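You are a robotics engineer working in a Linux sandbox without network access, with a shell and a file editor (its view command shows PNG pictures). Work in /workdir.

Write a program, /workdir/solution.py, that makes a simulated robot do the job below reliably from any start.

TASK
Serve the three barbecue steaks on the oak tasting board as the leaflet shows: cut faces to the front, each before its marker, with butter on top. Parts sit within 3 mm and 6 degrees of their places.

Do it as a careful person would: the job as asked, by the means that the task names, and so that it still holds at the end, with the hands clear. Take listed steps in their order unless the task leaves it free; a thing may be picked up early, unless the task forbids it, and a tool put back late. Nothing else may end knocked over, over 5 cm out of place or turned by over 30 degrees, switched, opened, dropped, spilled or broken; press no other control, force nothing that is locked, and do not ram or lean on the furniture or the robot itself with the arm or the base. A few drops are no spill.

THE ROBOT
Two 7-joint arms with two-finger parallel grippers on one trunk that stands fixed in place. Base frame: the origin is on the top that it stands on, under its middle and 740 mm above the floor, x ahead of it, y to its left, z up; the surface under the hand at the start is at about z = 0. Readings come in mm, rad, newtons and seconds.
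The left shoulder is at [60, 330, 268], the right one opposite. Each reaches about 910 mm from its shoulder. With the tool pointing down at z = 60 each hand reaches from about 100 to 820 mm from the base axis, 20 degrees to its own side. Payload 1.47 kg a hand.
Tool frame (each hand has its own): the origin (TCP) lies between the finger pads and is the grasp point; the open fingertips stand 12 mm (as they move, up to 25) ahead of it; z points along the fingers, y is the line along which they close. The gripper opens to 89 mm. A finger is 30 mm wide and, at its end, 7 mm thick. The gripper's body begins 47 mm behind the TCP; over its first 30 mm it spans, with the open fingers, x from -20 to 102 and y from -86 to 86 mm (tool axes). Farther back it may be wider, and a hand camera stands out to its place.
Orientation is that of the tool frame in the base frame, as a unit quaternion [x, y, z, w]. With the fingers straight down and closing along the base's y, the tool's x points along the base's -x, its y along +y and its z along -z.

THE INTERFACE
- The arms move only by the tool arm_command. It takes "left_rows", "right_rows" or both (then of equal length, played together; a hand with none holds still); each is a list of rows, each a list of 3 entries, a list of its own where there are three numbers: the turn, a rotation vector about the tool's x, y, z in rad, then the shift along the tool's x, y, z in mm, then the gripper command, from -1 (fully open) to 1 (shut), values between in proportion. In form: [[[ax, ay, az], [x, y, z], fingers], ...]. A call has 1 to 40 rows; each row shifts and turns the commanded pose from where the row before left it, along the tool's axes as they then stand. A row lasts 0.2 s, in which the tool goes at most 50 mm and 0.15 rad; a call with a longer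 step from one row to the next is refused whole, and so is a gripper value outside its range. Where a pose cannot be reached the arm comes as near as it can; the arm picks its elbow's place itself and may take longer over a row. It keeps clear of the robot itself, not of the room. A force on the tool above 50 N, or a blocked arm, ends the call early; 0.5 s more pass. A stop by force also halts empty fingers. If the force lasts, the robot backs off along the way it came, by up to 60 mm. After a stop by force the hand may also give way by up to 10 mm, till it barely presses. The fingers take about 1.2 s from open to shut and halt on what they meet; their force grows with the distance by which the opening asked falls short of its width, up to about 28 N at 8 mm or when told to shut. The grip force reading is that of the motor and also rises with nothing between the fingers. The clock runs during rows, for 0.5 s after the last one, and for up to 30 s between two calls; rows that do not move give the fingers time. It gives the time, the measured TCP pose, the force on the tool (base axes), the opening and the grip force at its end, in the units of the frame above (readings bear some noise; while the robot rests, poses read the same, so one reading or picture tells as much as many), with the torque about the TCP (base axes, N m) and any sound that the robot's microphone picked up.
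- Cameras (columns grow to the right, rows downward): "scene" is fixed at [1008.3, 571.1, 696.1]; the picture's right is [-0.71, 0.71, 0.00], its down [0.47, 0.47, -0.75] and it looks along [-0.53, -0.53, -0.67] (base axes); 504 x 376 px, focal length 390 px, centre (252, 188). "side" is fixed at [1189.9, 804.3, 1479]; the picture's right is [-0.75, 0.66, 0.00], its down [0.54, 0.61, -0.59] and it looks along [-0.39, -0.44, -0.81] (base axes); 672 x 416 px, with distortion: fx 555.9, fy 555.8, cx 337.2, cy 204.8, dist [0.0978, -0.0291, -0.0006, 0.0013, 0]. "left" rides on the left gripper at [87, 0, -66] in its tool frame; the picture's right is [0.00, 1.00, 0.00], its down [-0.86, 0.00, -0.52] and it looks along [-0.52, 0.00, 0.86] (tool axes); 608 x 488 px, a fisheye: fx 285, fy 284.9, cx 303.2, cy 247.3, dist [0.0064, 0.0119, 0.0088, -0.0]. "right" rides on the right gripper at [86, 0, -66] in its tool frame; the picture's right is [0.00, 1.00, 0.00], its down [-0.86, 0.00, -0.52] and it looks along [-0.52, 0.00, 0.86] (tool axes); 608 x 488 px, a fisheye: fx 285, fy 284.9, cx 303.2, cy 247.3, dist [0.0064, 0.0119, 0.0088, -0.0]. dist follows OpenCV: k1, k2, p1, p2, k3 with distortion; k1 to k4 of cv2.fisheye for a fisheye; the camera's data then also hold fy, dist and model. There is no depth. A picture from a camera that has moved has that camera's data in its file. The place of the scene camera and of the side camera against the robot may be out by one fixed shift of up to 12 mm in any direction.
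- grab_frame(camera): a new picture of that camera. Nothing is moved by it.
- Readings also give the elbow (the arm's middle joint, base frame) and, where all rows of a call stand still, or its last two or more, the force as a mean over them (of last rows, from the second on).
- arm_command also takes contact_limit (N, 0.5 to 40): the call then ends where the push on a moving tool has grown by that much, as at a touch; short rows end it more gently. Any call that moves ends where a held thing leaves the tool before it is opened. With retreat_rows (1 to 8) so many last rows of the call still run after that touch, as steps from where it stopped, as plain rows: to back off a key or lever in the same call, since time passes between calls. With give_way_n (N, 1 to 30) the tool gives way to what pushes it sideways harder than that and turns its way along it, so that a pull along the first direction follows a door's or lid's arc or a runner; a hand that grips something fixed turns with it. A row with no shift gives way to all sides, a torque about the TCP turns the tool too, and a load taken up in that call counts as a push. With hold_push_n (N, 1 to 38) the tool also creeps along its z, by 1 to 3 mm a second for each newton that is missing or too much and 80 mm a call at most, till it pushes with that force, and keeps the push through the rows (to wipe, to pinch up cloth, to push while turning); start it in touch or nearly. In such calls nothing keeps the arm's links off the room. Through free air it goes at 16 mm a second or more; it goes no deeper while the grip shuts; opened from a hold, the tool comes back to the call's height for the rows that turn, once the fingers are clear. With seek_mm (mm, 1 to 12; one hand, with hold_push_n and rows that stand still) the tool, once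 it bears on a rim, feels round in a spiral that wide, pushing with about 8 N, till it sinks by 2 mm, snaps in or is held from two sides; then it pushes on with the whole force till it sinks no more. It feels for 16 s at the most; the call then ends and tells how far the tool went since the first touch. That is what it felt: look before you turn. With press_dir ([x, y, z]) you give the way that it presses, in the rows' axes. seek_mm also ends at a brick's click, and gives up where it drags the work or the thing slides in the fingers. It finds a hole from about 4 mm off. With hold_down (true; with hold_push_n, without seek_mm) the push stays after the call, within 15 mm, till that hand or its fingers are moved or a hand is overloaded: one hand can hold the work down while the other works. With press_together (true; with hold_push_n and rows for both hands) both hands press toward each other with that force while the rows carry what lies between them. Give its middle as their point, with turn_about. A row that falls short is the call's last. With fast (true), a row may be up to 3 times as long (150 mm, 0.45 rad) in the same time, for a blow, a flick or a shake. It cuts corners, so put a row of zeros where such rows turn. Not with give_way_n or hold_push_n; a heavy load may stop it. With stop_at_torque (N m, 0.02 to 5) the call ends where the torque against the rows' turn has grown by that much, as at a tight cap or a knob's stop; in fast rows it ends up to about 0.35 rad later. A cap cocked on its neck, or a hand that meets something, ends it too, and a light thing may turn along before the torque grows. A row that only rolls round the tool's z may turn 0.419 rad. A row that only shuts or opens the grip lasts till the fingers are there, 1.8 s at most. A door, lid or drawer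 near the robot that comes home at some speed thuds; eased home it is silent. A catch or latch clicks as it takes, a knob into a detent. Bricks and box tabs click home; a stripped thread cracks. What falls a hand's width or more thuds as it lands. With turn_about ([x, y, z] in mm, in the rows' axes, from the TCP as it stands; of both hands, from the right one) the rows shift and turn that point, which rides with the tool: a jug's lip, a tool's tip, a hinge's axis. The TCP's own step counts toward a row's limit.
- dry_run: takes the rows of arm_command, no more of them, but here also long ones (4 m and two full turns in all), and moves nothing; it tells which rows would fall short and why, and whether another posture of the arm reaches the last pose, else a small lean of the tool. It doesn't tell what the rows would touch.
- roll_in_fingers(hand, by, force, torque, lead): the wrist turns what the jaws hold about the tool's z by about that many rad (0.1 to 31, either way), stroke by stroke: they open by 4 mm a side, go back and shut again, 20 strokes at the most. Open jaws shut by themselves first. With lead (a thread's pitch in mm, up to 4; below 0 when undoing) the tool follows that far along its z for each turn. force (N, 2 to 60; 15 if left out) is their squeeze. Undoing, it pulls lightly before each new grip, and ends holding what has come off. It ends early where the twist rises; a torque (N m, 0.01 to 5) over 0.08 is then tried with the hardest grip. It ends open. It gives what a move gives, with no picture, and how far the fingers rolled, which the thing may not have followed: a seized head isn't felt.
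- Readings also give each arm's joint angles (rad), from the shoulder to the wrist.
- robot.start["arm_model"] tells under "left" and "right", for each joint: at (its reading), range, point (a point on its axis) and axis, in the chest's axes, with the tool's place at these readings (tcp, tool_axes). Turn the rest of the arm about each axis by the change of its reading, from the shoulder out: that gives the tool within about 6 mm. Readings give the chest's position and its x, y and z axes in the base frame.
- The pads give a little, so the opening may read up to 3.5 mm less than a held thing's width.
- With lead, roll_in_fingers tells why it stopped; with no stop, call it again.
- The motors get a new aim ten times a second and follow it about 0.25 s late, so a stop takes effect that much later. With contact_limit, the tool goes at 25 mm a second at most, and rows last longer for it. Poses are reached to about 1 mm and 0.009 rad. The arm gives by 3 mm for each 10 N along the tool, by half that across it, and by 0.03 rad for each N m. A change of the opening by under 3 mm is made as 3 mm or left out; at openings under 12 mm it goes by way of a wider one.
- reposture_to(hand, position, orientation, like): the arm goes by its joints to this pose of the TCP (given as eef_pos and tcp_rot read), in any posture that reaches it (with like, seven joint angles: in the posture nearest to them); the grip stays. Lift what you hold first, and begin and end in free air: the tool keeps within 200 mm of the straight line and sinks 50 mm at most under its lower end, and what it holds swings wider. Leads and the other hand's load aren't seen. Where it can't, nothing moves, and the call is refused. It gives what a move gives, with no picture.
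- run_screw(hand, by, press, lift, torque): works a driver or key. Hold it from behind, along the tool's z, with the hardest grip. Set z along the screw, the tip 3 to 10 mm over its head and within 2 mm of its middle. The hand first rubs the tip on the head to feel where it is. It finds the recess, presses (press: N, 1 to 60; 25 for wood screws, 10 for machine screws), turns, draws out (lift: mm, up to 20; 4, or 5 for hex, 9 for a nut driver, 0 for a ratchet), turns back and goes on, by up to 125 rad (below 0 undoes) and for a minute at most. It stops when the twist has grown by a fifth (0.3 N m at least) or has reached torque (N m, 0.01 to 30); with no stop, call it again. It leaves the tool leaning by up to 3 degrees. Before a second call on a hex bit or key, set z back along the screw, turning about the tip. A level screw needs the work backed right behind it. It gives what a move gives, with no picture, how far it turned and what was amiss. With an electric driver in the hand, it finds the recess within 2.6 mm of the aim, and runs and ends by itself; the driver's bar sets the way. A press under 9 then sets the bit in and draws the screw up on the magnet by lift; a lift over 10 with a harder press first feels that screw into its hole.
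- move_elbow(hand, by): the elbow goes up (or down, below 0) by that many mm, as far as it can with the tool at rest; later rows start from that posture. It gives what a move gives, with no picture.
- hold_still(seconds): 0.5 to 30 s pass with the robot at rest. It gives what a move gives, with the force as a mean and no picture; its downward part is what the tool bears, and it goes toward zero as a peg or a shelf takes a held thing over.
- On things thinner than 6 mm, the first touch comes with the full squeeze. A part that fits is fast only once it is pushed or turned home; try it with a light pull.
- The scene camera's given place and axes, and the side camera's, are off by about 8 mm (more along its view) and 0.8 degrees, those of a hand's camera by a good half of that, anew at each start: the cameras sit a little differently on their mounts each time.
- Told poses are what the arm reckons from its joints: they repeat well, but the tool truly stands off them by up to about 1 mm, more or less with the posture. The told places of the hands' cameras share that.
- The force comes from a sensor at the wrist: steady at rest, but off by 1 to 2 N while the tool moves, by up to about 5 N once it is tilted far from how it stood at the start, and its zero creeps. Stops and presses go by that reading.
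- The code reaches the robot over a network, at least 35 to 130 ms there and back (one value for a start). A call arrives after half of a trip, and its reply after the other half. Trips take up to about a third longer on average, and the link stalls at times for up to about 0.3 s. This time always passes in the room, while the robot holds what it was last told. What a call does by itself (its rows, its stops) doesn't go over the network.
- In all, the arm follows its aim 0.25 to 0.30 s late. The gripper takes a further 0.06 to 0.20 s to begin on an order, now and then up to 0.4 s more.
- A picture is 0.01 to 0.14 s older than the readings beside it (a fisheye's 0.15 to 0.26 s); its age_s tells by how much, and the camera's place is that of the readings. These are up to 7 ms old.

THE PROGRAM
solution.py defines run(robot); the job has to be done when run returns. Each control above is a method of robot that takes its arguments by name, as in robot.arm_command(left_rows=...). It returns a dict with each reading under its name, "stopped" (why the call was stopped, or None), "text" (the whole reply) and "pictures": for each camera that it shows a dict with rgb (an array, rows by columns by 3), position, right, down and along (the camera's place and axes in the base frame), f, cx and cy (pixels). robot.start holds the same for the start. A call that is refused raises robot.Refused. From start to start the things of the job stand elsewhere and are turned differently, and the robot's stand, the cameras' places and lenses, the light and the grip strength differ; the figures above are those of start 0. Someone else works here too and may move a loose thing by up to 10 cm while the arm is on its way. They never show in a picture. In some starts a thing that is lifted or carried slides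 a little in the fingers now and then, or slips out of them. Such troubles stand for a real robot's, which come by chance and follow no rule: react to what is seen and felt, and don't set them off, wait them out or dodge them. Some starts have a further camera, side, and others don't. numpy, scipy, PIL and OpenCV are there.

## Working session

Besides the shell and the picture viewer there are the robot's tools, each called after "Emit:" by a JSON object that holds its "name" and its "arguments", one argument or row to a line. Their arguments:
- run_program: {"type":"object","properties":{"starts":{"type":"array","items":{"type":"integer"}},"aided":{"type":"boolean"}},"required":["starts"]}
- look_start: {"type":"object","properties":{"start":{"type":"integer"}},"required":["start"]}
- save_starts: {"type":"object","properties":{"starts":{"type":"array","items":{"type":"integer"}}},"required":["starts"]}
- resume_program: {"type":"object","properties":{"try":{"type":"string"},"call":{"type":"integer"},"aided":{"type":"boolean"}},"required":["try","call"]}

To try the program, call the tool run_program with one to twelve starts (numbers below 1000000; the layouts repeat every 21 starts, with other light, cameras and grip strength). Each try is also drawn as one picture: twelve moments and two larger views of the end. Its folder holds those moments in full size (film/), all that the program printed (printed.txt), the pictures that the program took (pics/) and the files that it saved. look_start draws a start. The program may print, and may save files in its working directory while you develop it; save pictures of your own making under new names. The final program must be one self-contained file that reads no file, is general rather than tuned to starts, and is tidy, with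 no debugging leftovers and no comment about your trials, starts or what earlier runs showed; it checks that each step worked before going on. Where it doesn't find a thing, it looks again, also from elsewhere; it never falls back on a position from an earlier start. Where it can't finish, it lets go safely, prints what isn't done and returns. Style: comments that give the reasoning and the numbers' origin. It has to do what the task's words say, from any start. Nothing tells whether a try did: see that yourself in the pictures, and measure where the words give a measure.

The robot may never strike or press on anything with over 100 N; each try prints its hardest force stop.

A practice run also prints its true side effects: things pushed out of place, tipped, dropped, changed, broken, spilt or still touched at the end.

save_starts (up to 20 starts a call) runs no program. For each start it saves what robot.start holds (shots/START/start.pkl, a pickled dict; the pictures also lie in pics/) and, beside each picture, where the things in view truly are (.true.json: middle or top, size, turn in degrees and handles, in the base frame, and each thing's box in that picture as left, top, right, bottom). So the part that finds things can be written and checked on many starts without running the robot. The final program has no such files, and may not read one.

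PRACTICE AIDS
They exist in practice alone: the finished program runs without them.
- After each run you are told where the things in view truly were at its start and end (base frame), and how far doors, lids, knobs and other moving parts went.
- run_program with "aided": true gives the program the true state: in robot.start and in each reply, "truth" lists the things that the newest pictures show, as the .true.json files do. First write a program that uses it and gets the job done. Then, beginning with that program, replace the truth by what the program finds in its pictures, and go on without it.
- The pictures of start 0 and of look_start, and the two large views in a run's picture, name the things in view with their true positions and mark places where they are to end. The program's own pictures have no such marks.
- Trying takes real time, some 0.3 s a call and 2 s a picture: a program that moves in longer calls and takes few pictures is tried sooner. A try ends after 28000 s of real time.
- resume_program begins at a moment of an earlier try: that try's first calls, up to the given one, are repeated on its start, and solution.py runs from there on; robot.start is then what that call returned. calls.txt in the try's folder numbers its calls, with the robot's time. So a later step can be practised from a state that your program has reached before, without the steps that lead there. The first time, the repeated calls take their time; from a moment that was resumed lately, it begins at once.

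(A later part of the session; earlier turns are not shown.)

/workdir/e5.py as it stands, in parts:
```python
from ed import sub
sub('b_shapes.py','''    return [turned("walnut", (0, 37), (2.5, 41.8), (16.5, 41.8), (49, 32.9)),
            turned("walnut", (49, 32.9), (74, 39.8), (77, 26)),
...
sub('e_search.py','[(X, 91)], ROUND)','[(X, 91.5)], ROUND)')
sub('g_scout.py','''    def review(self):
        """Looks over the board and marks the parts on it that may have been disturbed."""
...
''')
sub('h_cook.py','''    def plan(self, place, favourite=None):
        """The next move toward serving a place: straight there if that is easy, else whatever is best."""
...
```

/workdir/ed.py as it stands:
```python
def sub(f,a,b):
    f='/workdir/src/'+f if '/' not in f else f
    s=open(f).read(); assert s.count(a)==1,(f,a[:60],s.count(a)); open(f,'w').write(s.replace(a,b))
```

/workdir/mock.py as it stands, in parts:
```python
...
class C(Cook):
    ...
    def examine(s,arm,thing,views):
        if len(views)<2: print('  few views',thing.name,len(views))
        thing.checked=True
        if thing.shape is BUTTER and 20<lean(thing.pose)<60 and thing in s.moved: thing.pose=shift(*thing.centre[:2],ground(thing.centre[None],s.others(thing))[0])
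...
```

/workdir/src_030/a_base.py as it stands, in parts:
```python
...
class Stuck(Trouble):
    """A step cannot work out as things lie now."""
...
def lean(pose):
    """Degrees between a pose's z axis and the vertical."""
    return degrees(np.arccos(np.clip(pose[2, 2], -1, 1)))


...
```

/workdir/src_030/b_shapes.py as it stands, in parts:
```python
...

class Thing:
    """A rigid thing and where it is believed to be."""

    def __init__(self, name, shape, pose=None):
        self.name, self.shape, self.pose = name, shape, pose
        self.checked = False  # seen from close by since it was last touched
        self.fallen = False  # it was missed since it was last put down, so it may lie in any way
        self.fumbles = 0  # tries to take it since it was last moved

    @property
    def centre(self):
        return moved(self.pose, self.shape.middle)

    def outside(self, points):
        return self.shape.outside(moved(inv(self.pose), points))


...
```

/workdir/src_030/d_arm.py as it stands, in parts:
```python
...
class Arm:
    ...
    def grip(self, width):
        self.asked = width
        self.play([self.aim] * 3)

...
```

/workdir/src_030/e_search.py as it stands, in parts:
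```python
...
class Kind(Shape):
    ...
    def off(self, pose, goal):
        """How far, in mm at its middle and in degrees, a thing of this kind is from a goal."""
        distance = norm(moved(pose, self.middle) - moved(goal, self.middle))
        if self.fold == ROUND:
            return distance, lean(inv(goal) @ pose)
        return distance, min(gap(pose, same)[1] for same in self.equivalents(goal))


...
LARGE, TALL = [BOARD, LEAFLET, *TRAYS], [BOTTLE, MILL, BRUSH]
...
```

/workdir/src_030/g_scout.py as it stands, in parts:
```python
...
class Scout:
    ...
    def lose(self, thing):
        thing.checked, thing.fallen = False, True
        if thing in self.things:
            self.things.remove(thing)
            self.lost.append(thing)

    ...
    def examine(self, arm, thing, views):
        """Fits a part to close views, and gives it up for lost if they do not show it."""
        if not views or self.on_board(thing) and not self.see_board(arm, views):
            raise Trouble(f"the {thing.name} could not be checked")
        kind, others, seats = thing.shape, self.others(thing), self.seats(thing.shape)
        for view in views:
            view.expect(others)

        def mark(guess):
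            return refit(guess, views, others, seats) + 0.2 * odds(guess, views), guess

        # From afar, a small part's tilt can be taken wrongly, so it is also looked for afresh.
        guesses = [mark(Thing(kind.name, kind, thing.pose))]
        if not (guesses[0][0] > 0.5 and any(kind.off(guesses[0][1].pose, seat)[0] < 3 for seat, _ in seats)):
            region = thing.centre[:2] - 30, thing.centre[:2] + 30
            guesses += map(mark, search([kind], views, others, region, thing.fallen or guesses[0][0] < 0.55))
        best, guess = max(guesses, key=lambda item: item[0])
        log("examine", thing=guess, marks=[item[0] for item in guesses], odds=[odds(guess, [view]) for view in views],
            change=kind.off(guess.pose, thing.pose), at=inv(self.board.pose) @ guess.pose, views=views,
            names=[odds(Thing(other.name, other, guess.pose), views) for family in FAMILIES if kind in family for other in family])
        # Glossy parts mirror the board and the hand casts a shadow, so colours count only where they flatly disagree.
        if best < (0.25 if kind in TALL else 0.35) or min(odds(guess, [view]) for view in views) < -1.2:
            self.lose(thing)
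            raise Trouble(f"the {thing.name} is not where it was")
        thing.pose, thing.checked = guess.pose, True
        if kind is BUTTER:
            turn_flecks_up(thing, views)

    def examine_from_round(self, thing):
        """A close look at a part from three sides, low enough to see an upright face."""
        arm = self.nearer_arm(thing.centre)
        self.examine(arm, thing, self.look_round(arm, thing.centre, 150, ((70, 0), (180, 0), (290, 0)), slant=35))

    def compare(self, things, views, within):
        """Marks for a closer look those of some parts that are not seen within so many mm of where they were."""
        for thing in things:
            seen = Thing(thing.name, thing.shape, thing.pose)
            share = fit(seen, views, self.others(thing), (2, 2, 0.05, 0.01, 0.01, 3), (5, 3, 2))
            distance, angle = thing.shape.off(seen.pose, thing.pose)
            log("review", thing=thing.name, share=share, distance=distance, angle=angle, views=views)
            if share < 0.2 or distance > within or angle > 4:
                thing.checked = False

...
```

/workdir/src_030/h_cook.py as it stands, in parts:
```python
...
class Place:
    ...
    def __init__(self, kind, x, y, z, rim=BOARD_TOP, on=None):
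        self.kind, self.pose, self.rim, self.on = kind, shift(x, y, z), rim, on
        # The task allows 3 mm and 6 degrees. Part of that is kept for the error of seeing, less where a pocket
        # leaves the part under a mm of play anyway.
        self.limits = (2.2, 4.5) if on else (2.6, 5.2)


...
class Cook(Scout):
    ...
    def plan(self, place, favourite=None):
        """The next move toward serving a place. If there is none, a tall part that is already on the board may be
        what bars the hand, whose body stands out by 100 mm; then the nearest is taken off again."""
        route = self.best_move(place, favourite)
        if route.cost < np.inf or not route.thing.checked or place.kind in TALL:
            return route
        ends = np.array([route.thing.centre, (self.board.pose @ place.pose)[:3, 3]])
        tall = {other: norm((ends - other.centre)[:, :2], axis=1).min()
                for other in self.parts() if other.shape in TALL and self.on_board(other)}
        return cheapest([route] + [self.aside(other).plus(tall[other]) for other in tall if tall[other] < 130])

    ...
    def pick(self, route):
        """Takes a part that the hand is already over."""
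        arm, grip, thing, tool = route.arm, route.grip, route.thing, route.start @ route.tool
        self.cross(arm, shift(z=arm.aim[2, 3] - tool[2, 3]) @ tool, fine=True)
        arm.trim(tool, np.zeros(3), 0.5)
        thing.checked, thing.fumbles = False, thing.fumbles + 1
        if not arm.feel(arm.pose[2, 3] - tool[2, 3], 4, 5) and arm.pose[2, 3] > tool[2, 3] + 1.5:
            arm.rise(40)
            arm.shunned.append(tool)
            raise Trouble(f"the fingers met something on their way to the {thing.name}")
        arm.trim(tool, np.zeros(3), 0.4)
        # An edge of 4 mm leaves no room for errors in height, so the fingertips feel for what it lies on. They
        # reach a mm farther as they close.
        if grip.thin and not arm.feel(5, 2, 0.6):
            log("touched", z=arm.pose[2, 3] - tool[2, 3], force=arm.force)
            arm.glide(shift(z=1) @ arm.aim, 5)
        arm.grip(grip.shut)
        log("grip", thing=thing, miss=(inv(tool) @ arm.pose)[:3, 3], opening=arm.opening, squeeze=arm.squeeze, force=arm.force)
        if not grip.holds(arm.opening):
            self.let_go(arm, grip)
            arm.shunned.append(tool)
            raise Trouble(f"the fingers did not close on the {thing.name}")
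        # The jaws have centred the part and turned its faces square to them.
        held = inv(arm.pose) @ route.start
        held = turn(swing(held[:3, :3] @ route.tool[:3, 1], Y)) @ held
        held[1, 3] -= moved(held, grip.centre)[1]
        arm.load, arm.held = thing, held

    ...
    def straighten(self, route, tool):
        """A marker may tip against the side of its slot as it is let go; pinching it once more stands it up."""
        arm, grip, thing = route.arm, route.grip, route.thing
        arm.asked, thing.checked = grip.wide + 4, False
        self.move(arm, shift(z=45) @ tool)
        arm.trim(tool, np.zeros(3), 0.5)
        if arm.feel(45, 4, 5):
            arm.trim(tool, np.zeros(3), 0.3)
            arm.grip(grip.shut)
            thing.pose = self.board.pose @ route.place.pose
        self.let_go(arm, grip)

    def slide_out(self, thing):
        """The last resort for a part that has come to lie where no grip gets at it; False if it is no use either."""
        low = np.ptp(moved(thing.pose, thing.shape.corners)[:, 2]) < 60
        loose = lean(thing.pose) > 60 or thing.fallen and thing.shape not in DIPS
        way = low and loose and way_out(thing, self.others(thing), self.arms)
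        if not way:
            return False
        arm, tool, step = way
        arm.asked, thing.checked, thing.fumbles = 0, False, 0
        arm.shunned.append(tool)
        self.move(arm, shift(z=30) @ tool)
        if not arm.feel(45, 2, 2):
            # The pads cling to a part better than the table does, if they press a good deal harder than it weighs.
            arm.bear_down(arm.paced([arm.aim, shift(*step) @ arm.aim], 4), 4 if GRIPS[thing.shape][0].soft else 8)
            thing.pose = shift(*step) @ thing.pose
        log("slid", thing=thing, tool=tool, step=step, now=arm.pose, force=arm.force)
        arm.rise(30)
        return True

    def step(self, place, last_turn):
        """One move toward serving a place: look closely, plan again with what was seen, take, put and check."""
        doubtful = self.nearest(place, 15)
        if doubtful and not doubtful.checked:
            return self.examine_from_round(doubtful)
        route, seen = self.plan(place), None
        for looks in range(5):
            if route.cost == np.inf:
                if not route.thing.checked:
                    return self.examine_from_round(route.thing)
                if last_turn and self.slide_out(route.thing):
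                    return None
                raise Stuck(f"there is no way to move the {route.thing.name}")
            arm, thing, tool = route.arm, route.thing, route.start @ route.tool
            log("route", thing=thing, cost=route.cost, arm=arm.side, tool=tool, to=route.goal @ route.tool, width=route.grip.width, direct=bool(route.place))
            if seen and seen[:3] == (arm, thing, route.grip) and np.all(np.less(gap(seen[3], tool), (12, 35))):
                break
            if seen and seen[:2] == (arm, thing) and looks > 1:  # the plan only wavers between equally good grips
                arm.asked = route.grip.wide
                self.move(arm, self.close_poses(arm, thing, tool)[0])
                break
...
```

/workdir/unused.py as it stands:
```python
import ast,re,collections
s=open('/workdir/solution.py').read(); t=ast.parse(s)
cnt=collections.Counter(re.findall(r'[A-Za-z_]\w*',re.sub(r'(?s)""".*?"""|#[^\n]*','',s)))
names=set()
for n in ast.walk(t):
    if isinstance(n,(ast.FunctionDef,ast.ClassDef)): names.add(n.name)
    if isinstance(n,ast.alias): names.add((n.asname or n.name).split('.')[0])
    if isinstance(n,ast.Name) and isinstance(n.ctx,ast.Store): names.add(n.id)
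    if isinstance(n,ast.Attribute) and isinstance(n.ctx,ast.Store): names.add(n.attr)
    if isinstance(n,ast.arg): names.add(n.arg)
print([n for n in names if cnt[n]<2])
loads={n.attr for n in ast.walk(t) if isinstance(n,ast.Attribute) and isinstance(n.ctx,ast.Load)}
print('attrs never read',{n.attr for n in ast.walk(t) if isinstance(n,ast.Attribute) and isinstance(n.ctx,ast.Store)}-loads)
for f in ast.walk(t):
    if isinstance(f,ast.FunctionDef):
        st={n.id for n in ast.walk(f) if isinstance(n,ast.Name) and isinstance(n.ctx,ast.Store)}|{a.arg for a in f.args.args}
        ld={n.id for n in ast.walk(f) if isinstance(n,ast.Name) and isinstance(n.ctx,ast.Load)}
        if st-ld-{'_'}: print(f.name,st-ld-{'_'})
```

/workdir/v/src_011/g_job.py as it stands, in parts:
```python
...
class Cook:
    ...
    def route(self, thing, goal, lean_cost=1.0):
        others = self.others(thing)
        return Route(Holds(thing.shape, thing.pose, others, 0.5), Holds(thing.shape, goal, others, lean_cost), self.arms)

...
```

```bash
cd /workdir && export OMP_NUM_THREADS=1 OPENBLAS_NUM_THREADS=1; cat > e6.py <<'EOF'
from ed import sub
sub('b_shapes.py','''class Thing:
    """A rigid thing and where it is believed to be."""
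''','''UNSEEN, CLOSELY, FROM_ROUND = range(3)


class Thing:
    """A rigid thing and where it is believed to be."""
''')
sub('b_shapes.py','self.checked = False  # seen from close by since it was last touched','self.checked = UNSEEN  # how well it has been looked at since it was last touched')
sub('g_scout.py','thing.checked, thing.fallen = False, True','thing.checked, thing.fallen = UNSEEN, True')
sub('g_scout.py','''        # From afar, a small part's tilt can be taken wrongly, so it is also looked for afresh.
        guesses = [mark(Thing(kind.name, kind, thing.pose))]
        if not (guesses[0][0] > 0.5 and any(kind.off(guesses[0][1].pose, seat)[0] < 3 for seat, _ in seats)):
''','''        # From afar, a small part's tilt can be taken wrongly, so it is also looked for afresh unless it clearly rests
        # in a seat. Where no pocket holds it, it may do so as far off as a dish leaves a steak room for.
        guesses = [mark(Thing(kind.name, kind, thing.pose))]
        seated = any(kind.off(guesses[0][1].pose, seat)[0] < (3 if pocket or lean(guesses[0][1].pose) > 2 else 7)
                     for seat, pocket in seats)
        if not (seated and guesses[0][0] > 0.5):
''')
sub('g_scout.py','for view in views) < -1.2:','for view in views) < -2:')
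sub('g_scout.py','thing.pose, thing.checked = guess.pose, True','thing.pose, thing.checked = guess.pose, CLOSELY')
sub('g_scout.py','''((70, 0), (180, 0), (290, 0)), slant=35))
''','''((70, 0), (180, 0), (290, 0)), slant=35))
        thing.checked = FROM_ROUND
''')
sub('g_scout.py','                thing.checked = False','                thing.checked = UNSEEN')
sub('h_cook.py','self.limits = (2.2, 4.5)','self.limits = (2.0, 4.5)')
sub('h_cook.py','if route.cost < np.inf or not route.thing.checked or place.kind in TALL:','if route.cost < np.inf or route.thing.checked < FROM_ROUND or place.kind in TALL:')
sub('h_cook.py','thing.checked, thing.fumbles = False, thing.fumbles + 1','thing.checked, thing.fumbles = UNSEEN, thing.fumbles + 1')
sub('h_cook.py','arm.asked, thing.checked = grip.wide + 4, False','arm.asked, thing.checked = grip.wide + 4, UNSEEN')
sub('h_cook.py','arm.asked, thing.checked, thing.fumbles = 0, False, 0','arm.asked, thing.checked, thing.fumbles = 0, UNSEEN, 0')
sub('h_cook.py','''                if not route.thing.checked:
                    return self.examine_from_round(route.thing)''','''                if route.thing.checked < FROM_ROUND:  # it may only have been seen wrongly
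                    return self.examine_from_round(route.thing)''')
sub('h_cook.py','''                raise Stuck(f"there is no way to move the {route.thing.name}")''','''                raise Stuck(f"there is no way to move the {route.thing.name}")''')
EOF
python e6.py; grep -n "checked" src/*.py | cut -c1-170
```

```text
src/b_shapes.py:209:        self.checked = UNSEEN  # how well it has been looked at since it was last touched
src/g_scout.py:171:        thing.checked, thing.fallen = UNSEEN, True
src/g_scout.py:220:            raise Trouble(f"the {thing.name} could not be checked")
src/g_scout.py:244:        thing.pose, thing.checked = guess.pose, CLOSELY
src/g_scout.py:252:        thing.checked = FROM_ROUND
src/g_scout.py:262:                thing.checked = UNSEEN
src/h_cook.py:45:        return thing if square and thing.checked else None
src/h_cook.py:68:        if route.cost < np.inf or route.thing.checked < FROM_ROUND or place.kind in TALL:
src/h_cook.py:120:        thing.checked, thing.fumbles = UNSEEN, thing.fumbles + 1
src/h_cook.py:265:        arm.asked, thing.checked = grip.wide + 4, UNSEEN
src/h_cook.py:282:        arm.asked, thing.checked, thing.fumbles = 0, UNSEEN, 0
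src/h_cook.py:296:        if doubtful and not doubtful.checked:
src/h_cook.py:301:                if route.thing.checked < FROM_ROUND:  # it may only have been seen wrongly
src/h_cook.py:314:            if thing.shape is BUTTER and lean(thing.pose) > 60 and not thing.checked:
```

```bash
cd /workdir && export OMP_NUM_THREADS=1 OPENBLAS_NUM_THREADS=1; python - <<'EOF'
from ed import sub
sub('g_scout.py','thing.pose, thing.checked = guess.pose, CLOSELY','thing.pose, thing.checked = guess.pose, max(thing.checked, CLOSELY)')
sub('h_cook.py','''                raise Stuck(f"there is no way to move the {route.thing.name}")''','''                route.thing.checked = CLOSELY  # so its next turn begins with another look
                raise Stuck(f"there is no way to move the {route.thing.name}")''')
EOF
sed -i 's/thing.checked=True/thing.checked=max(thing.checked,CLOSELY)/' mock.py mock2.py; timeout 500 python mock2.py 5 1 2>&1 | tail -6 | cut -c1-300; python build.py dev; cat drop.json
```

```text
All parts are in their places.
5 cpu 112s sim 1125s rep 60 j2 -0.59 j7 2.34 room 10  | ** well steak | butter> | mill> | OK | ** well marker | OK | ** horseradish dip | OK 0 []
All parts are in their places.
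1 cpu 85s sim 1180s rep 125 j2 -0.81 j7 2.52 room 5 left butter [728. 387. 126.] q[ 0.18  0.85 -0.44  1.15  0.35  1.21  1.08] | ** well steak | butter> | mill> | OK | ** well marker | OK | ** horseradish dip | OK 0 []
2177 lines
{"drop": [], "only": [], "late": 1}
```

Emit:
{"name": "run_program", "arguments": {
  "starts": [320,312,325,331],
  "aided": true
}}

```text
start 320: the program ran to its end; ended at 1418 s after 899 calls; force stops 0; side effects: none; picture: runs/032_start320/film.png
truly, at the start (base frame, mm): oak tasting board middle [536.0, -89.0, 11.0], turned 91.0 degrees; cast iron dish middle [559.0, -546.0, 17.0], turned -16.0 degrees; rare steak middle [550.0, 220.0, 24.0], turned 90.0 degrees; herb butter round middle [664.0, 142.0, 16.0], turned 107.0 degrees; rare marker middle [423.0, -341.0, 43.0], turned 91.0 degrees; barbecue sauce dip middle [615.0, -409.0, 25.0], turned 61.0 degrees; cast iron dish middle [521.0, -420.0, 18.0], turned 91.0 degrees; medium steak middle [550.0, 300.0, 24.0], turned 90.0 degrees; herb butter round middle [660.0, 293.0, 16.0], turned 159.0 degrees; medium marker middle [425.0, -501.0, 43.0], turned 91.0 degrees; chili flakes dip middle [633.0, -338.0, 25.0], turned 91.0 degrees; cast iron dish middle [520.0, -340.0, 18.0], turned 91.0 degrees; well done steak middle [550.0, 140.0, 24.0], turned 90.0 degrees; herb butter round middle [686.0, 206.0, 12.0], turned 10.0 degrees; well done marker middle [424.0, -421.0, 43.0], turned 91.0 degrees; horseradish dip middle [673.0, -512.0, 25.0], turned -35.0 degrees
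truly, at the end (base frame, mm): oak tasting board middle [536.0, -90.0, 11.0], turned 91.0 degrees; cast iron dish middle [524.0, -52.0, 24.0], turned 91.0 degrees; rare steak middle [527.0, -212.0, 34.0], turned 91.0 degrees; herb butter round middle [520.0, -132.0, 55.0], turned 76.0 degrees; rare marker middle [452.0, -213.0, 38.0], turned -89.0 degrees; barbecue sauce dip middle [613.0, -210.0, 30.0], turned 78.0 degrees; cast iron dish middle [525.0, -132.0, 24.0], turned 91.0 degrees; medium steak middle [525.0, -132.0, 34.0], turned 91.0 degrees; herb butter round middle [521.0, -213.0, 55.0], turned 108.0 degrees; medium marker middle [451.0, -134.0, 38.0], turned -89.0 degrees; chili flakes dip middle [611.0, -130.0, 30.0], turned 119.0 degrees; cast iron dish middle [526.0, -212.0, 24.0], turned 91.0 degrees; well done steak middle [523.0, -51.0, 34.0], turned 91.0 degrees; herb butter round middle [519.0, -52.0, 55.0], turned -100.0 degrees; well done marker middle [451.0, -53.0, 38.0], turned -89.0 degrees; horseradish dip middle [609.0, -51.0, 30.0], turned 11.0 degrees
All parts are in their places.
real 964s cpu 203s sim 1418s calls 899 pics 153

start 312: the program ran to its end; ended at 1645 s after 1001 calls; force stops 0; side effects: none; picture: runs/032_start312/film.png
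truly, at the start (base frame, mm): oak tasting board middle [476.0, -1.0, 11.0], turned 91.0 degrees; cast iron dish middle [538.0, -457.0, 16.0], turned -10.0 degrees; rare steak middle [550.0, 320.0, 24.0], turned 90.0 degrees; herb butter round middle [656.0, 116.0, 7.0], turned -127.0 degrees; rare marker middle [415.0, -240.0, 43.0], turned 90.0 degrees; barbecue sauce dip middle [632.0, -386.0, 25.0], turned -100.0 degrees; cast iron dish middle [499.0, -336.0, 18.0], turned 3.0 degrees; medium steak middle [550.0, 400.0, 24.0], turned 90.0 degrees; herb butter round middle [687.0, 333.0, 12.0], turned 76.0 degrees; medium marker middle [415.0, -400.0, 43.0], turned 90.0 degrees; chili flakes dip middle [640.0, -228.0, 25.0], turned -142.0 degrees; cast iron dish middle [512.0, -240.0, 18.0], turned 90.0 degrees; well done steak middle [548.0, 231.0, 24.0], turned -161.0 degrees; herb butter round middle [659.0, 383.0, 16.0], turned 173.0 degrees; well done marker middle [415.0, -320.0, 43.0], turned 90.0 degrees; horseradish dip middle [667.0, -482.0, 16.0], turned 23.0 degrees
truly, at the end (base frame, mm): oak tasting board middle [476.0, -1.0, 11.0], turned 91.0 degrees; cast iron dish middle [465.0, -122.0, 24.0], turned 90.0 degrees; rare steak middle [466.0, -123.0, 34.0], turned 91.0 degrees; herb butter round middle [460.0, -43.0, 55.0], turned -165.0 degrees; rare marker middle [393.0, -124.0, 38.0], turned 91.0 degrees; barbecue sauce dip middle [552.0, -122.0, 30.0], turned -72.0 degrees; cast iron dish middle [464.0, 37.0, 24.0], turned 91.0 degrees; medium steak middle [465.0, -42.0, 34.0], turned 91.0 degrees; herb butter round middle [460.0, 37.0, 55.0], turned 95.0 degrees; medium marker middle [391.0, -43.0, 38.0], turned -90.0 degrees; chili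 flakes dip middle [550.0, -41.0, 30.0], turned -125.0 degrees; cast iron dish middle [465.0, -43.0, 24.0], turned 90.0 degrees; well done steak middle [465.0, 38.0, 34.0], turned 90.0 degrees; herb butter round middle [462.0, -123.0, 55.0], turned 106.0 degrees; well done marker middle [390.0, 36.0, 38.0], turned 91.0 degrees; horseradish dip middle [549.0, 38.0, 30.0], turned 60.0 degrees
All parts are in their places.
real 1053s cpu 200s sim 1645s calls 1001 pics 175

start 325: the program ran to its end; ended at 1425 s after 947 calls; force stops 0; side effects: none; picture: runs/032_start325/film.png
truly, at the start (base frame, mm): oak tasting board middle [543.0, 14.0, 11.0], turned 91.0 degrees; cast iron dish middle [512.0, -400.0, 18.0], turned 90.0 degrees; rare steak middle [550.0, 320.0, 24.0], turned 90.0 degrees; herb butter round middle [471.0, 240.0, 16.0], turned 79.0 degrees; rare marker middle [415.0, -240.0, 43.0], turned 90.0 degrees; barbecue sauce dip middle [625.0, -320.0, 25.0], turned 90.0 degrees; cast iron dish middle [480.0, -325.0, 18.0], turned -84.0 degrees; medium steak middle [550.0, 400.0, 24.0], turned 90.0 degrees; herb butter round middle [452.0, 357.0, 16.0], turned -114.0 degrees; medium marker middle [415.0, -400.0, 43.0], turned 90.0 degrees; chili flakes dip middle [643.0, -386.0, 25.0], turned -88.0 degrees; cast iron dish middle [512.0, -240.0, 18.0], turned 90.0 degrees; well done steak middle [550.0, 240.0, 24.0], turned 90.0 degrees; herb butter round middle [621.0, 368.0, 16.0], turned 38.0 degrees; well done marker middle [415.0, -320.0, 43.0], turned 90.0 degrees; horseradish dip middle [637.0, -479.0, 16.0], turned -2.0 degrees
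truly, at the end (base frame, mm): oak tasting board middle [543.0, 14.0, 11.0], turned 91.0 degrees; cast iron dish middle [530.0, 52.0, 24.0], turned 91.0 degrees; rare steak middle [536.0, -109.0, 34.0], turned 91.0 degrees; herb butter round middle [529.0, -109.0, 55.0], turned 57.0 degrees; rare marker middle [461.0, -109.0, 38.0], turned 91.0 degrees; barbecue sauce dip middle [620.0, -105.0, 30.0], turned 142.0 degrees; cast iron dish middle [532.0, -27.0, 24.0], turned -89.0 degrees; medium steak middle [533.0, -29.0, 34.0], turned 92.0 degrees; herb butter round middle [525.0, 51.0, 55.0], turned -60.0 degrees; medium marker middle [459.0, -29.0, 38.0], turned -89.0 degrees; chili flakes dip middle [618.0, -25.0, 30.0], turned -53.0 degrees; cast iron dish middle [534.0, -108.0, 24.0], turned 91.0 degrees; well done steak middle [531.0, 52.0, 34.0], turned 92.0 degrees; herb butter round middle [527.0, -29.0, 55.0], turned 0.0 degrees; well done marker middle [456.0, 51.0, 38.0], turned 91.0 degrees; horseradish dip middle [616.0, 55.0, 30.0], turned 37.0 degrees
All parts are in their places.
real 949s cpu 187s sim 1425s calls 947 pics 162

start 331: the program ran to its end; ended at 1380 s after 893 calls; force stops 0; side effects: none; picture: runs/032_start331/film.png
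truly, at the start (base frame, mm): oak tasting board middle [475.0, -57.0, 11.0], turned 87.0 degrees; cast iron dish middle [522.0, -487.0, 18.0], turned 10.0 degrees; rare steak middle [562.0, 260.0, 24.0], turned 88.0 degrees; herb butter round middle [653.0, 403.0, 7.0], turned -152.0 degrees; rare marker middle [415.0, -290.0, 43.0], turned 90.0 degrees; barbecue sauce dip middle [630.0, -385.0, 25.0], turned 140.0 degrees; cast iron dish middle [512.0, -370.0, 18.0], turned 90.0 degrees; medium steak middle [564.0, 340.0, 24.0], turned 88.0 degrees; herb butter round middle [353.0, 316.0, 7.0], turned -48.0 degrees; medium marker middle [415.0, -450.0, 43.0], turned 90.0 degrees; chili flakes dip middle [627.0, -303.0, 25.0], turned -58.0 degrees; cast iron dish middle [512.0, -290.0, 18.0], turned 90.0 degrees; well done steak middle [531.0, 166.0, 24.0], turned -57.0 degrees; herb butter round middle [688.0, 301.0, 16.0], turned 150.0 degrees; well done marker middle [415.0, -370.0, 43.0], turned 90.0 degrees; horseradish dip middle [688.0, -505.0, 20.0], turned 66.0 degrees
truly, at the end (base frame, mm): oak tasting board middle [475.0, -57.0, 11.0], turned 87.0 degrees; cast iron dish middle [465.0, -19.0, 24.0], turned 87.0 degrees; rare steak middle [458.0, -178.0, 34.0], turned 87.0 degrees; herb butter round middle [460.0, -19.0, 55.0], turned 114.0 degrees; rare marker middle [382.0, -175.0, 38.0], turned 87.0 degrees; barbecue sauce dip middle [544.0, -182.0, 30.0], turned 171.0 degrees; cast iron dish middle [462.0, -98.0, 24.0], turned 87.0 degrees; medium steak middle [461.0, -99.0, 34.0], turned 87.0 degrees; herb butter round middle [453.0, -179.0, 55.0], turned -49.0 degrees; medium marker middle [388.0, -95.0, 38.0], turned -93.0 degrees; chili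 flakes dip middle [547.0, -102.0, 30.0], turned -42.0 degrees; cast iron dish middle [457.0, -178.0, 24.0], turned 87.0 degrees; well done steak middle [465.0, -19.0, 34.0], turned 87.0 degrees; herb butter round middle [457.0, -98.0, 55.0], turned 114.0 degrees; well done marker middle [391.0, -15.0, 38.0], turned -93.0 degrees; horseradish dip middle [551.0, -23.0, 30.0], turned 101.0 degrees
the mill did not go down to its place
All parts are in their places.
real 914s cpu 174s sim 1380s calls 893 pics 148
```

```bash
cd /workdir && ls && ls src src_028 v | head -150 && cat build.py
```

```text
build.py
cal1.py
cal2.py
ck.py
colfit.py
d1.py
devlib.py
devtail.py
drop.json
drop_m.json
drop_off.json
drop_s.json
drop_t.json
dv.py
e1.py
e2.py
e3.py
e4.py
e5.py
e6.py
ed.py
endpic.py
ends.py
ends.txt
kin.py
lg.py
mock.py
mock2.py
mot.py
o1.txt
o2.txt
o3.txt
o4.txt
p1.py
p10.py
p11.py
p12.py
p13.py
p14.py
p15.py
p16.py
p2.py
p3.py
p4.py
p5.py
p6.py
p7.py
p8.py
p9.py
pics
prof.out
rd.py
runs
s1.py
shapefit.py
shots
solution.py
src
src_019
src_025
src_027
src_028
src_030
start0
sv.py
t1.py
t10.py
t11.py
t12.py
t13.py
t14.py
t15.py
t2.py
t20.py
t21.py
t22.py
t23.py
t24.py
t3.py
t30.py
t31.py
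t32.py
t33.py
t34.py
t35.py
t36.py
t37.py
t38.py
t39.py
t4.py
t40.py
t41.py
t42.py
t43.py
t44.py
t45.py
t46.py
t47.py
t48.py
t5.py
t50.py
t51.py
t52.py
t53.py
t54.py
t55.py
t56.py
t57.py
t58.py
t59.py
t6.py
t60.py
t61.py
t62.py
t63.py
t64.py
t65.py
t66.py
t67.py
t68.py
t69.py
t7.py
t8.py
t9.py
tall.py
unused.py
v
src:
a_base.py
a_colours.py
b_shapes.py
c_vision.py
d_arm.py
e_search.py
f_plan.py
g_scout.py
h_cook.py

src_028:
a_base.py
a_colours.py
b_shapes.py
c_vision.py
d_arm.py
e_search.py
f_plan.py
g_scout.py
h_cook.py

v:
a1.png
a17.png
a2.png
a316.png
a320.png
a320b.png
arm1.png
arm2.png
b1.png
b10a.png
b10b.png
b2.png
bot_a.png
bot_b.png
c1.png
c2_a.png
c2_grip.png
c2_held.png
c2_s10.png
c2_scenes.png
c2_shape1.png
c2_shape2.png
c2_shape3.png
c2_t4.png
c2_t5.png
c3_col.png
c3_plan.png
c3_t12.png
c3_t13.png
c3_t9.png
cal1.pkl
col.pkl
end300.png
end306.png
flecks1.png
found0.pkl
found1.pkl
found10.pkl
found11.pkl
found12.pkl
found13.pkl
found14.pkl
found15.pkl
found16.pkl
found17.pkl
found18.pkl
found19.pkl
found2.pkl
found20.pkl
found3.pkl
found4.pkl
found5.pkl
found6.pkl
found7.pkl
found8.pkl
found9.pkl
inhand1.png
m308.png
m56a.png.png
m56b.png
m_a.txt
m_b.txt
mill_a.png
mill_b.png
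mk9.png
mount0.pkl
mounts.pkl
o1.txt
o2.txt
p1.png
p2.png
p3.png
poses.pkl
rel_17a.png
rooms1.png
rooms_a.png
s17b.png
seek1.png
sill1.png
solution_011.py
solution_028.txt
src_011
t11_a.txt
truth.txt
ws1.png
"""build.py dev|final: joins src/*.py into solution.py; final drops the log(...) statements."""
import sys,glob,ast
src=''.join(open(f).read() for f in sorted(glob.glob('/workdir/src/*.py')))
if sys.argv[1]=='dev': src+=open('/workdir/devtail.py').read()
else:
    drop=set()
    for n in ast.walk(ast.parse(src)):
        if isinstance(n,ast.Expr) and isinstance(n.value,ast.Call) and getattr(n.value.func,'id','')=='log': drop|=set(range(n.lineno,n.end_lineno+1))
    src=''.join(l for i,l in enumerate(src.splitlines(True),1) if i not in drop and not l.rstrip().endswith('# dev'))
compile(src,'solution.py','exec'); open('/workdir/solution.py','w').write(src); print(len(src.splitlines()),'lines')
```

```bash
cd /workdir && export OMP_NUM_THREADS=1 OPENBLAS_NUM_THREADS=1 && rm -f drop.json && python build.py final && awk 'length>120' solution.py | wc -l && python unused.py | tail -20; grep -n -i -E "log\(|# dev|truth|open\(|pickle|json|trial|start [0-9]" solution.py | head -20; cp -r src src_033; cp solution.py v/solution_033.txt; ls runs
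```

```text
2074 lines
0
['run']
attrs never read {'found', 'weight'}
139:    return np.log((np.asarray(rgb, np.float32) + 6) / 156) @ np.float32([[1 / 3, 1, 0], [1 / 3, -1, -1], [1 / 3, 0, 1]])
159:    return np.log(np.float32(table) + 0.1 * table[0] + 1e-6, dtype=np.float32)
003_start0
004_start0
005_start0
006_start0
007_start21
008_start0
008_start10
009_start1
009_start11
009_start12
009_start13
009_start2
009_start3
009_start4
009_start5
009_start6
009_start7
009_start8
009_start9
010_start14
010_start15
010_start16
010_start17
010_start18
010_start19
010_start20
011_start0
012_start0
013_start0
014_start0
014_start2
015_start0
015_start2
016_start15
016_start4
016_start7
016_start8
017_start12
017_start17
017_start2
017_start20
017_start5
017_start6
018_start0
018_start3
019_start106
019_start108
020_start10
020_start9
021_start220
021_start221
022_start223
022_start224
023_start226
023_start229
024_start31
024_start38
025_start51
025_start52
025_start53
025_start55
025_start56
025_start58
025_start60
025_start61
026_start42
026_start45
026_start47
026_start49
027_start25
027_start29
027_start33
027_start35
027_start36
027_start59
028_start300
028_start301
028_start302
028_start303
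028_start304
028_start305
028_start306
028_start307
028_start308
028_start309
029_start310
029_start311
029_start312
029_start313
029_start314
029_start315
029_start316
029_start317
029_start318
029_start319
029_start320
030_start316
030_start320
031_start312
031_start314
031_start316
031_start320
032_start312
032_start320
032_start325
032_start331
```

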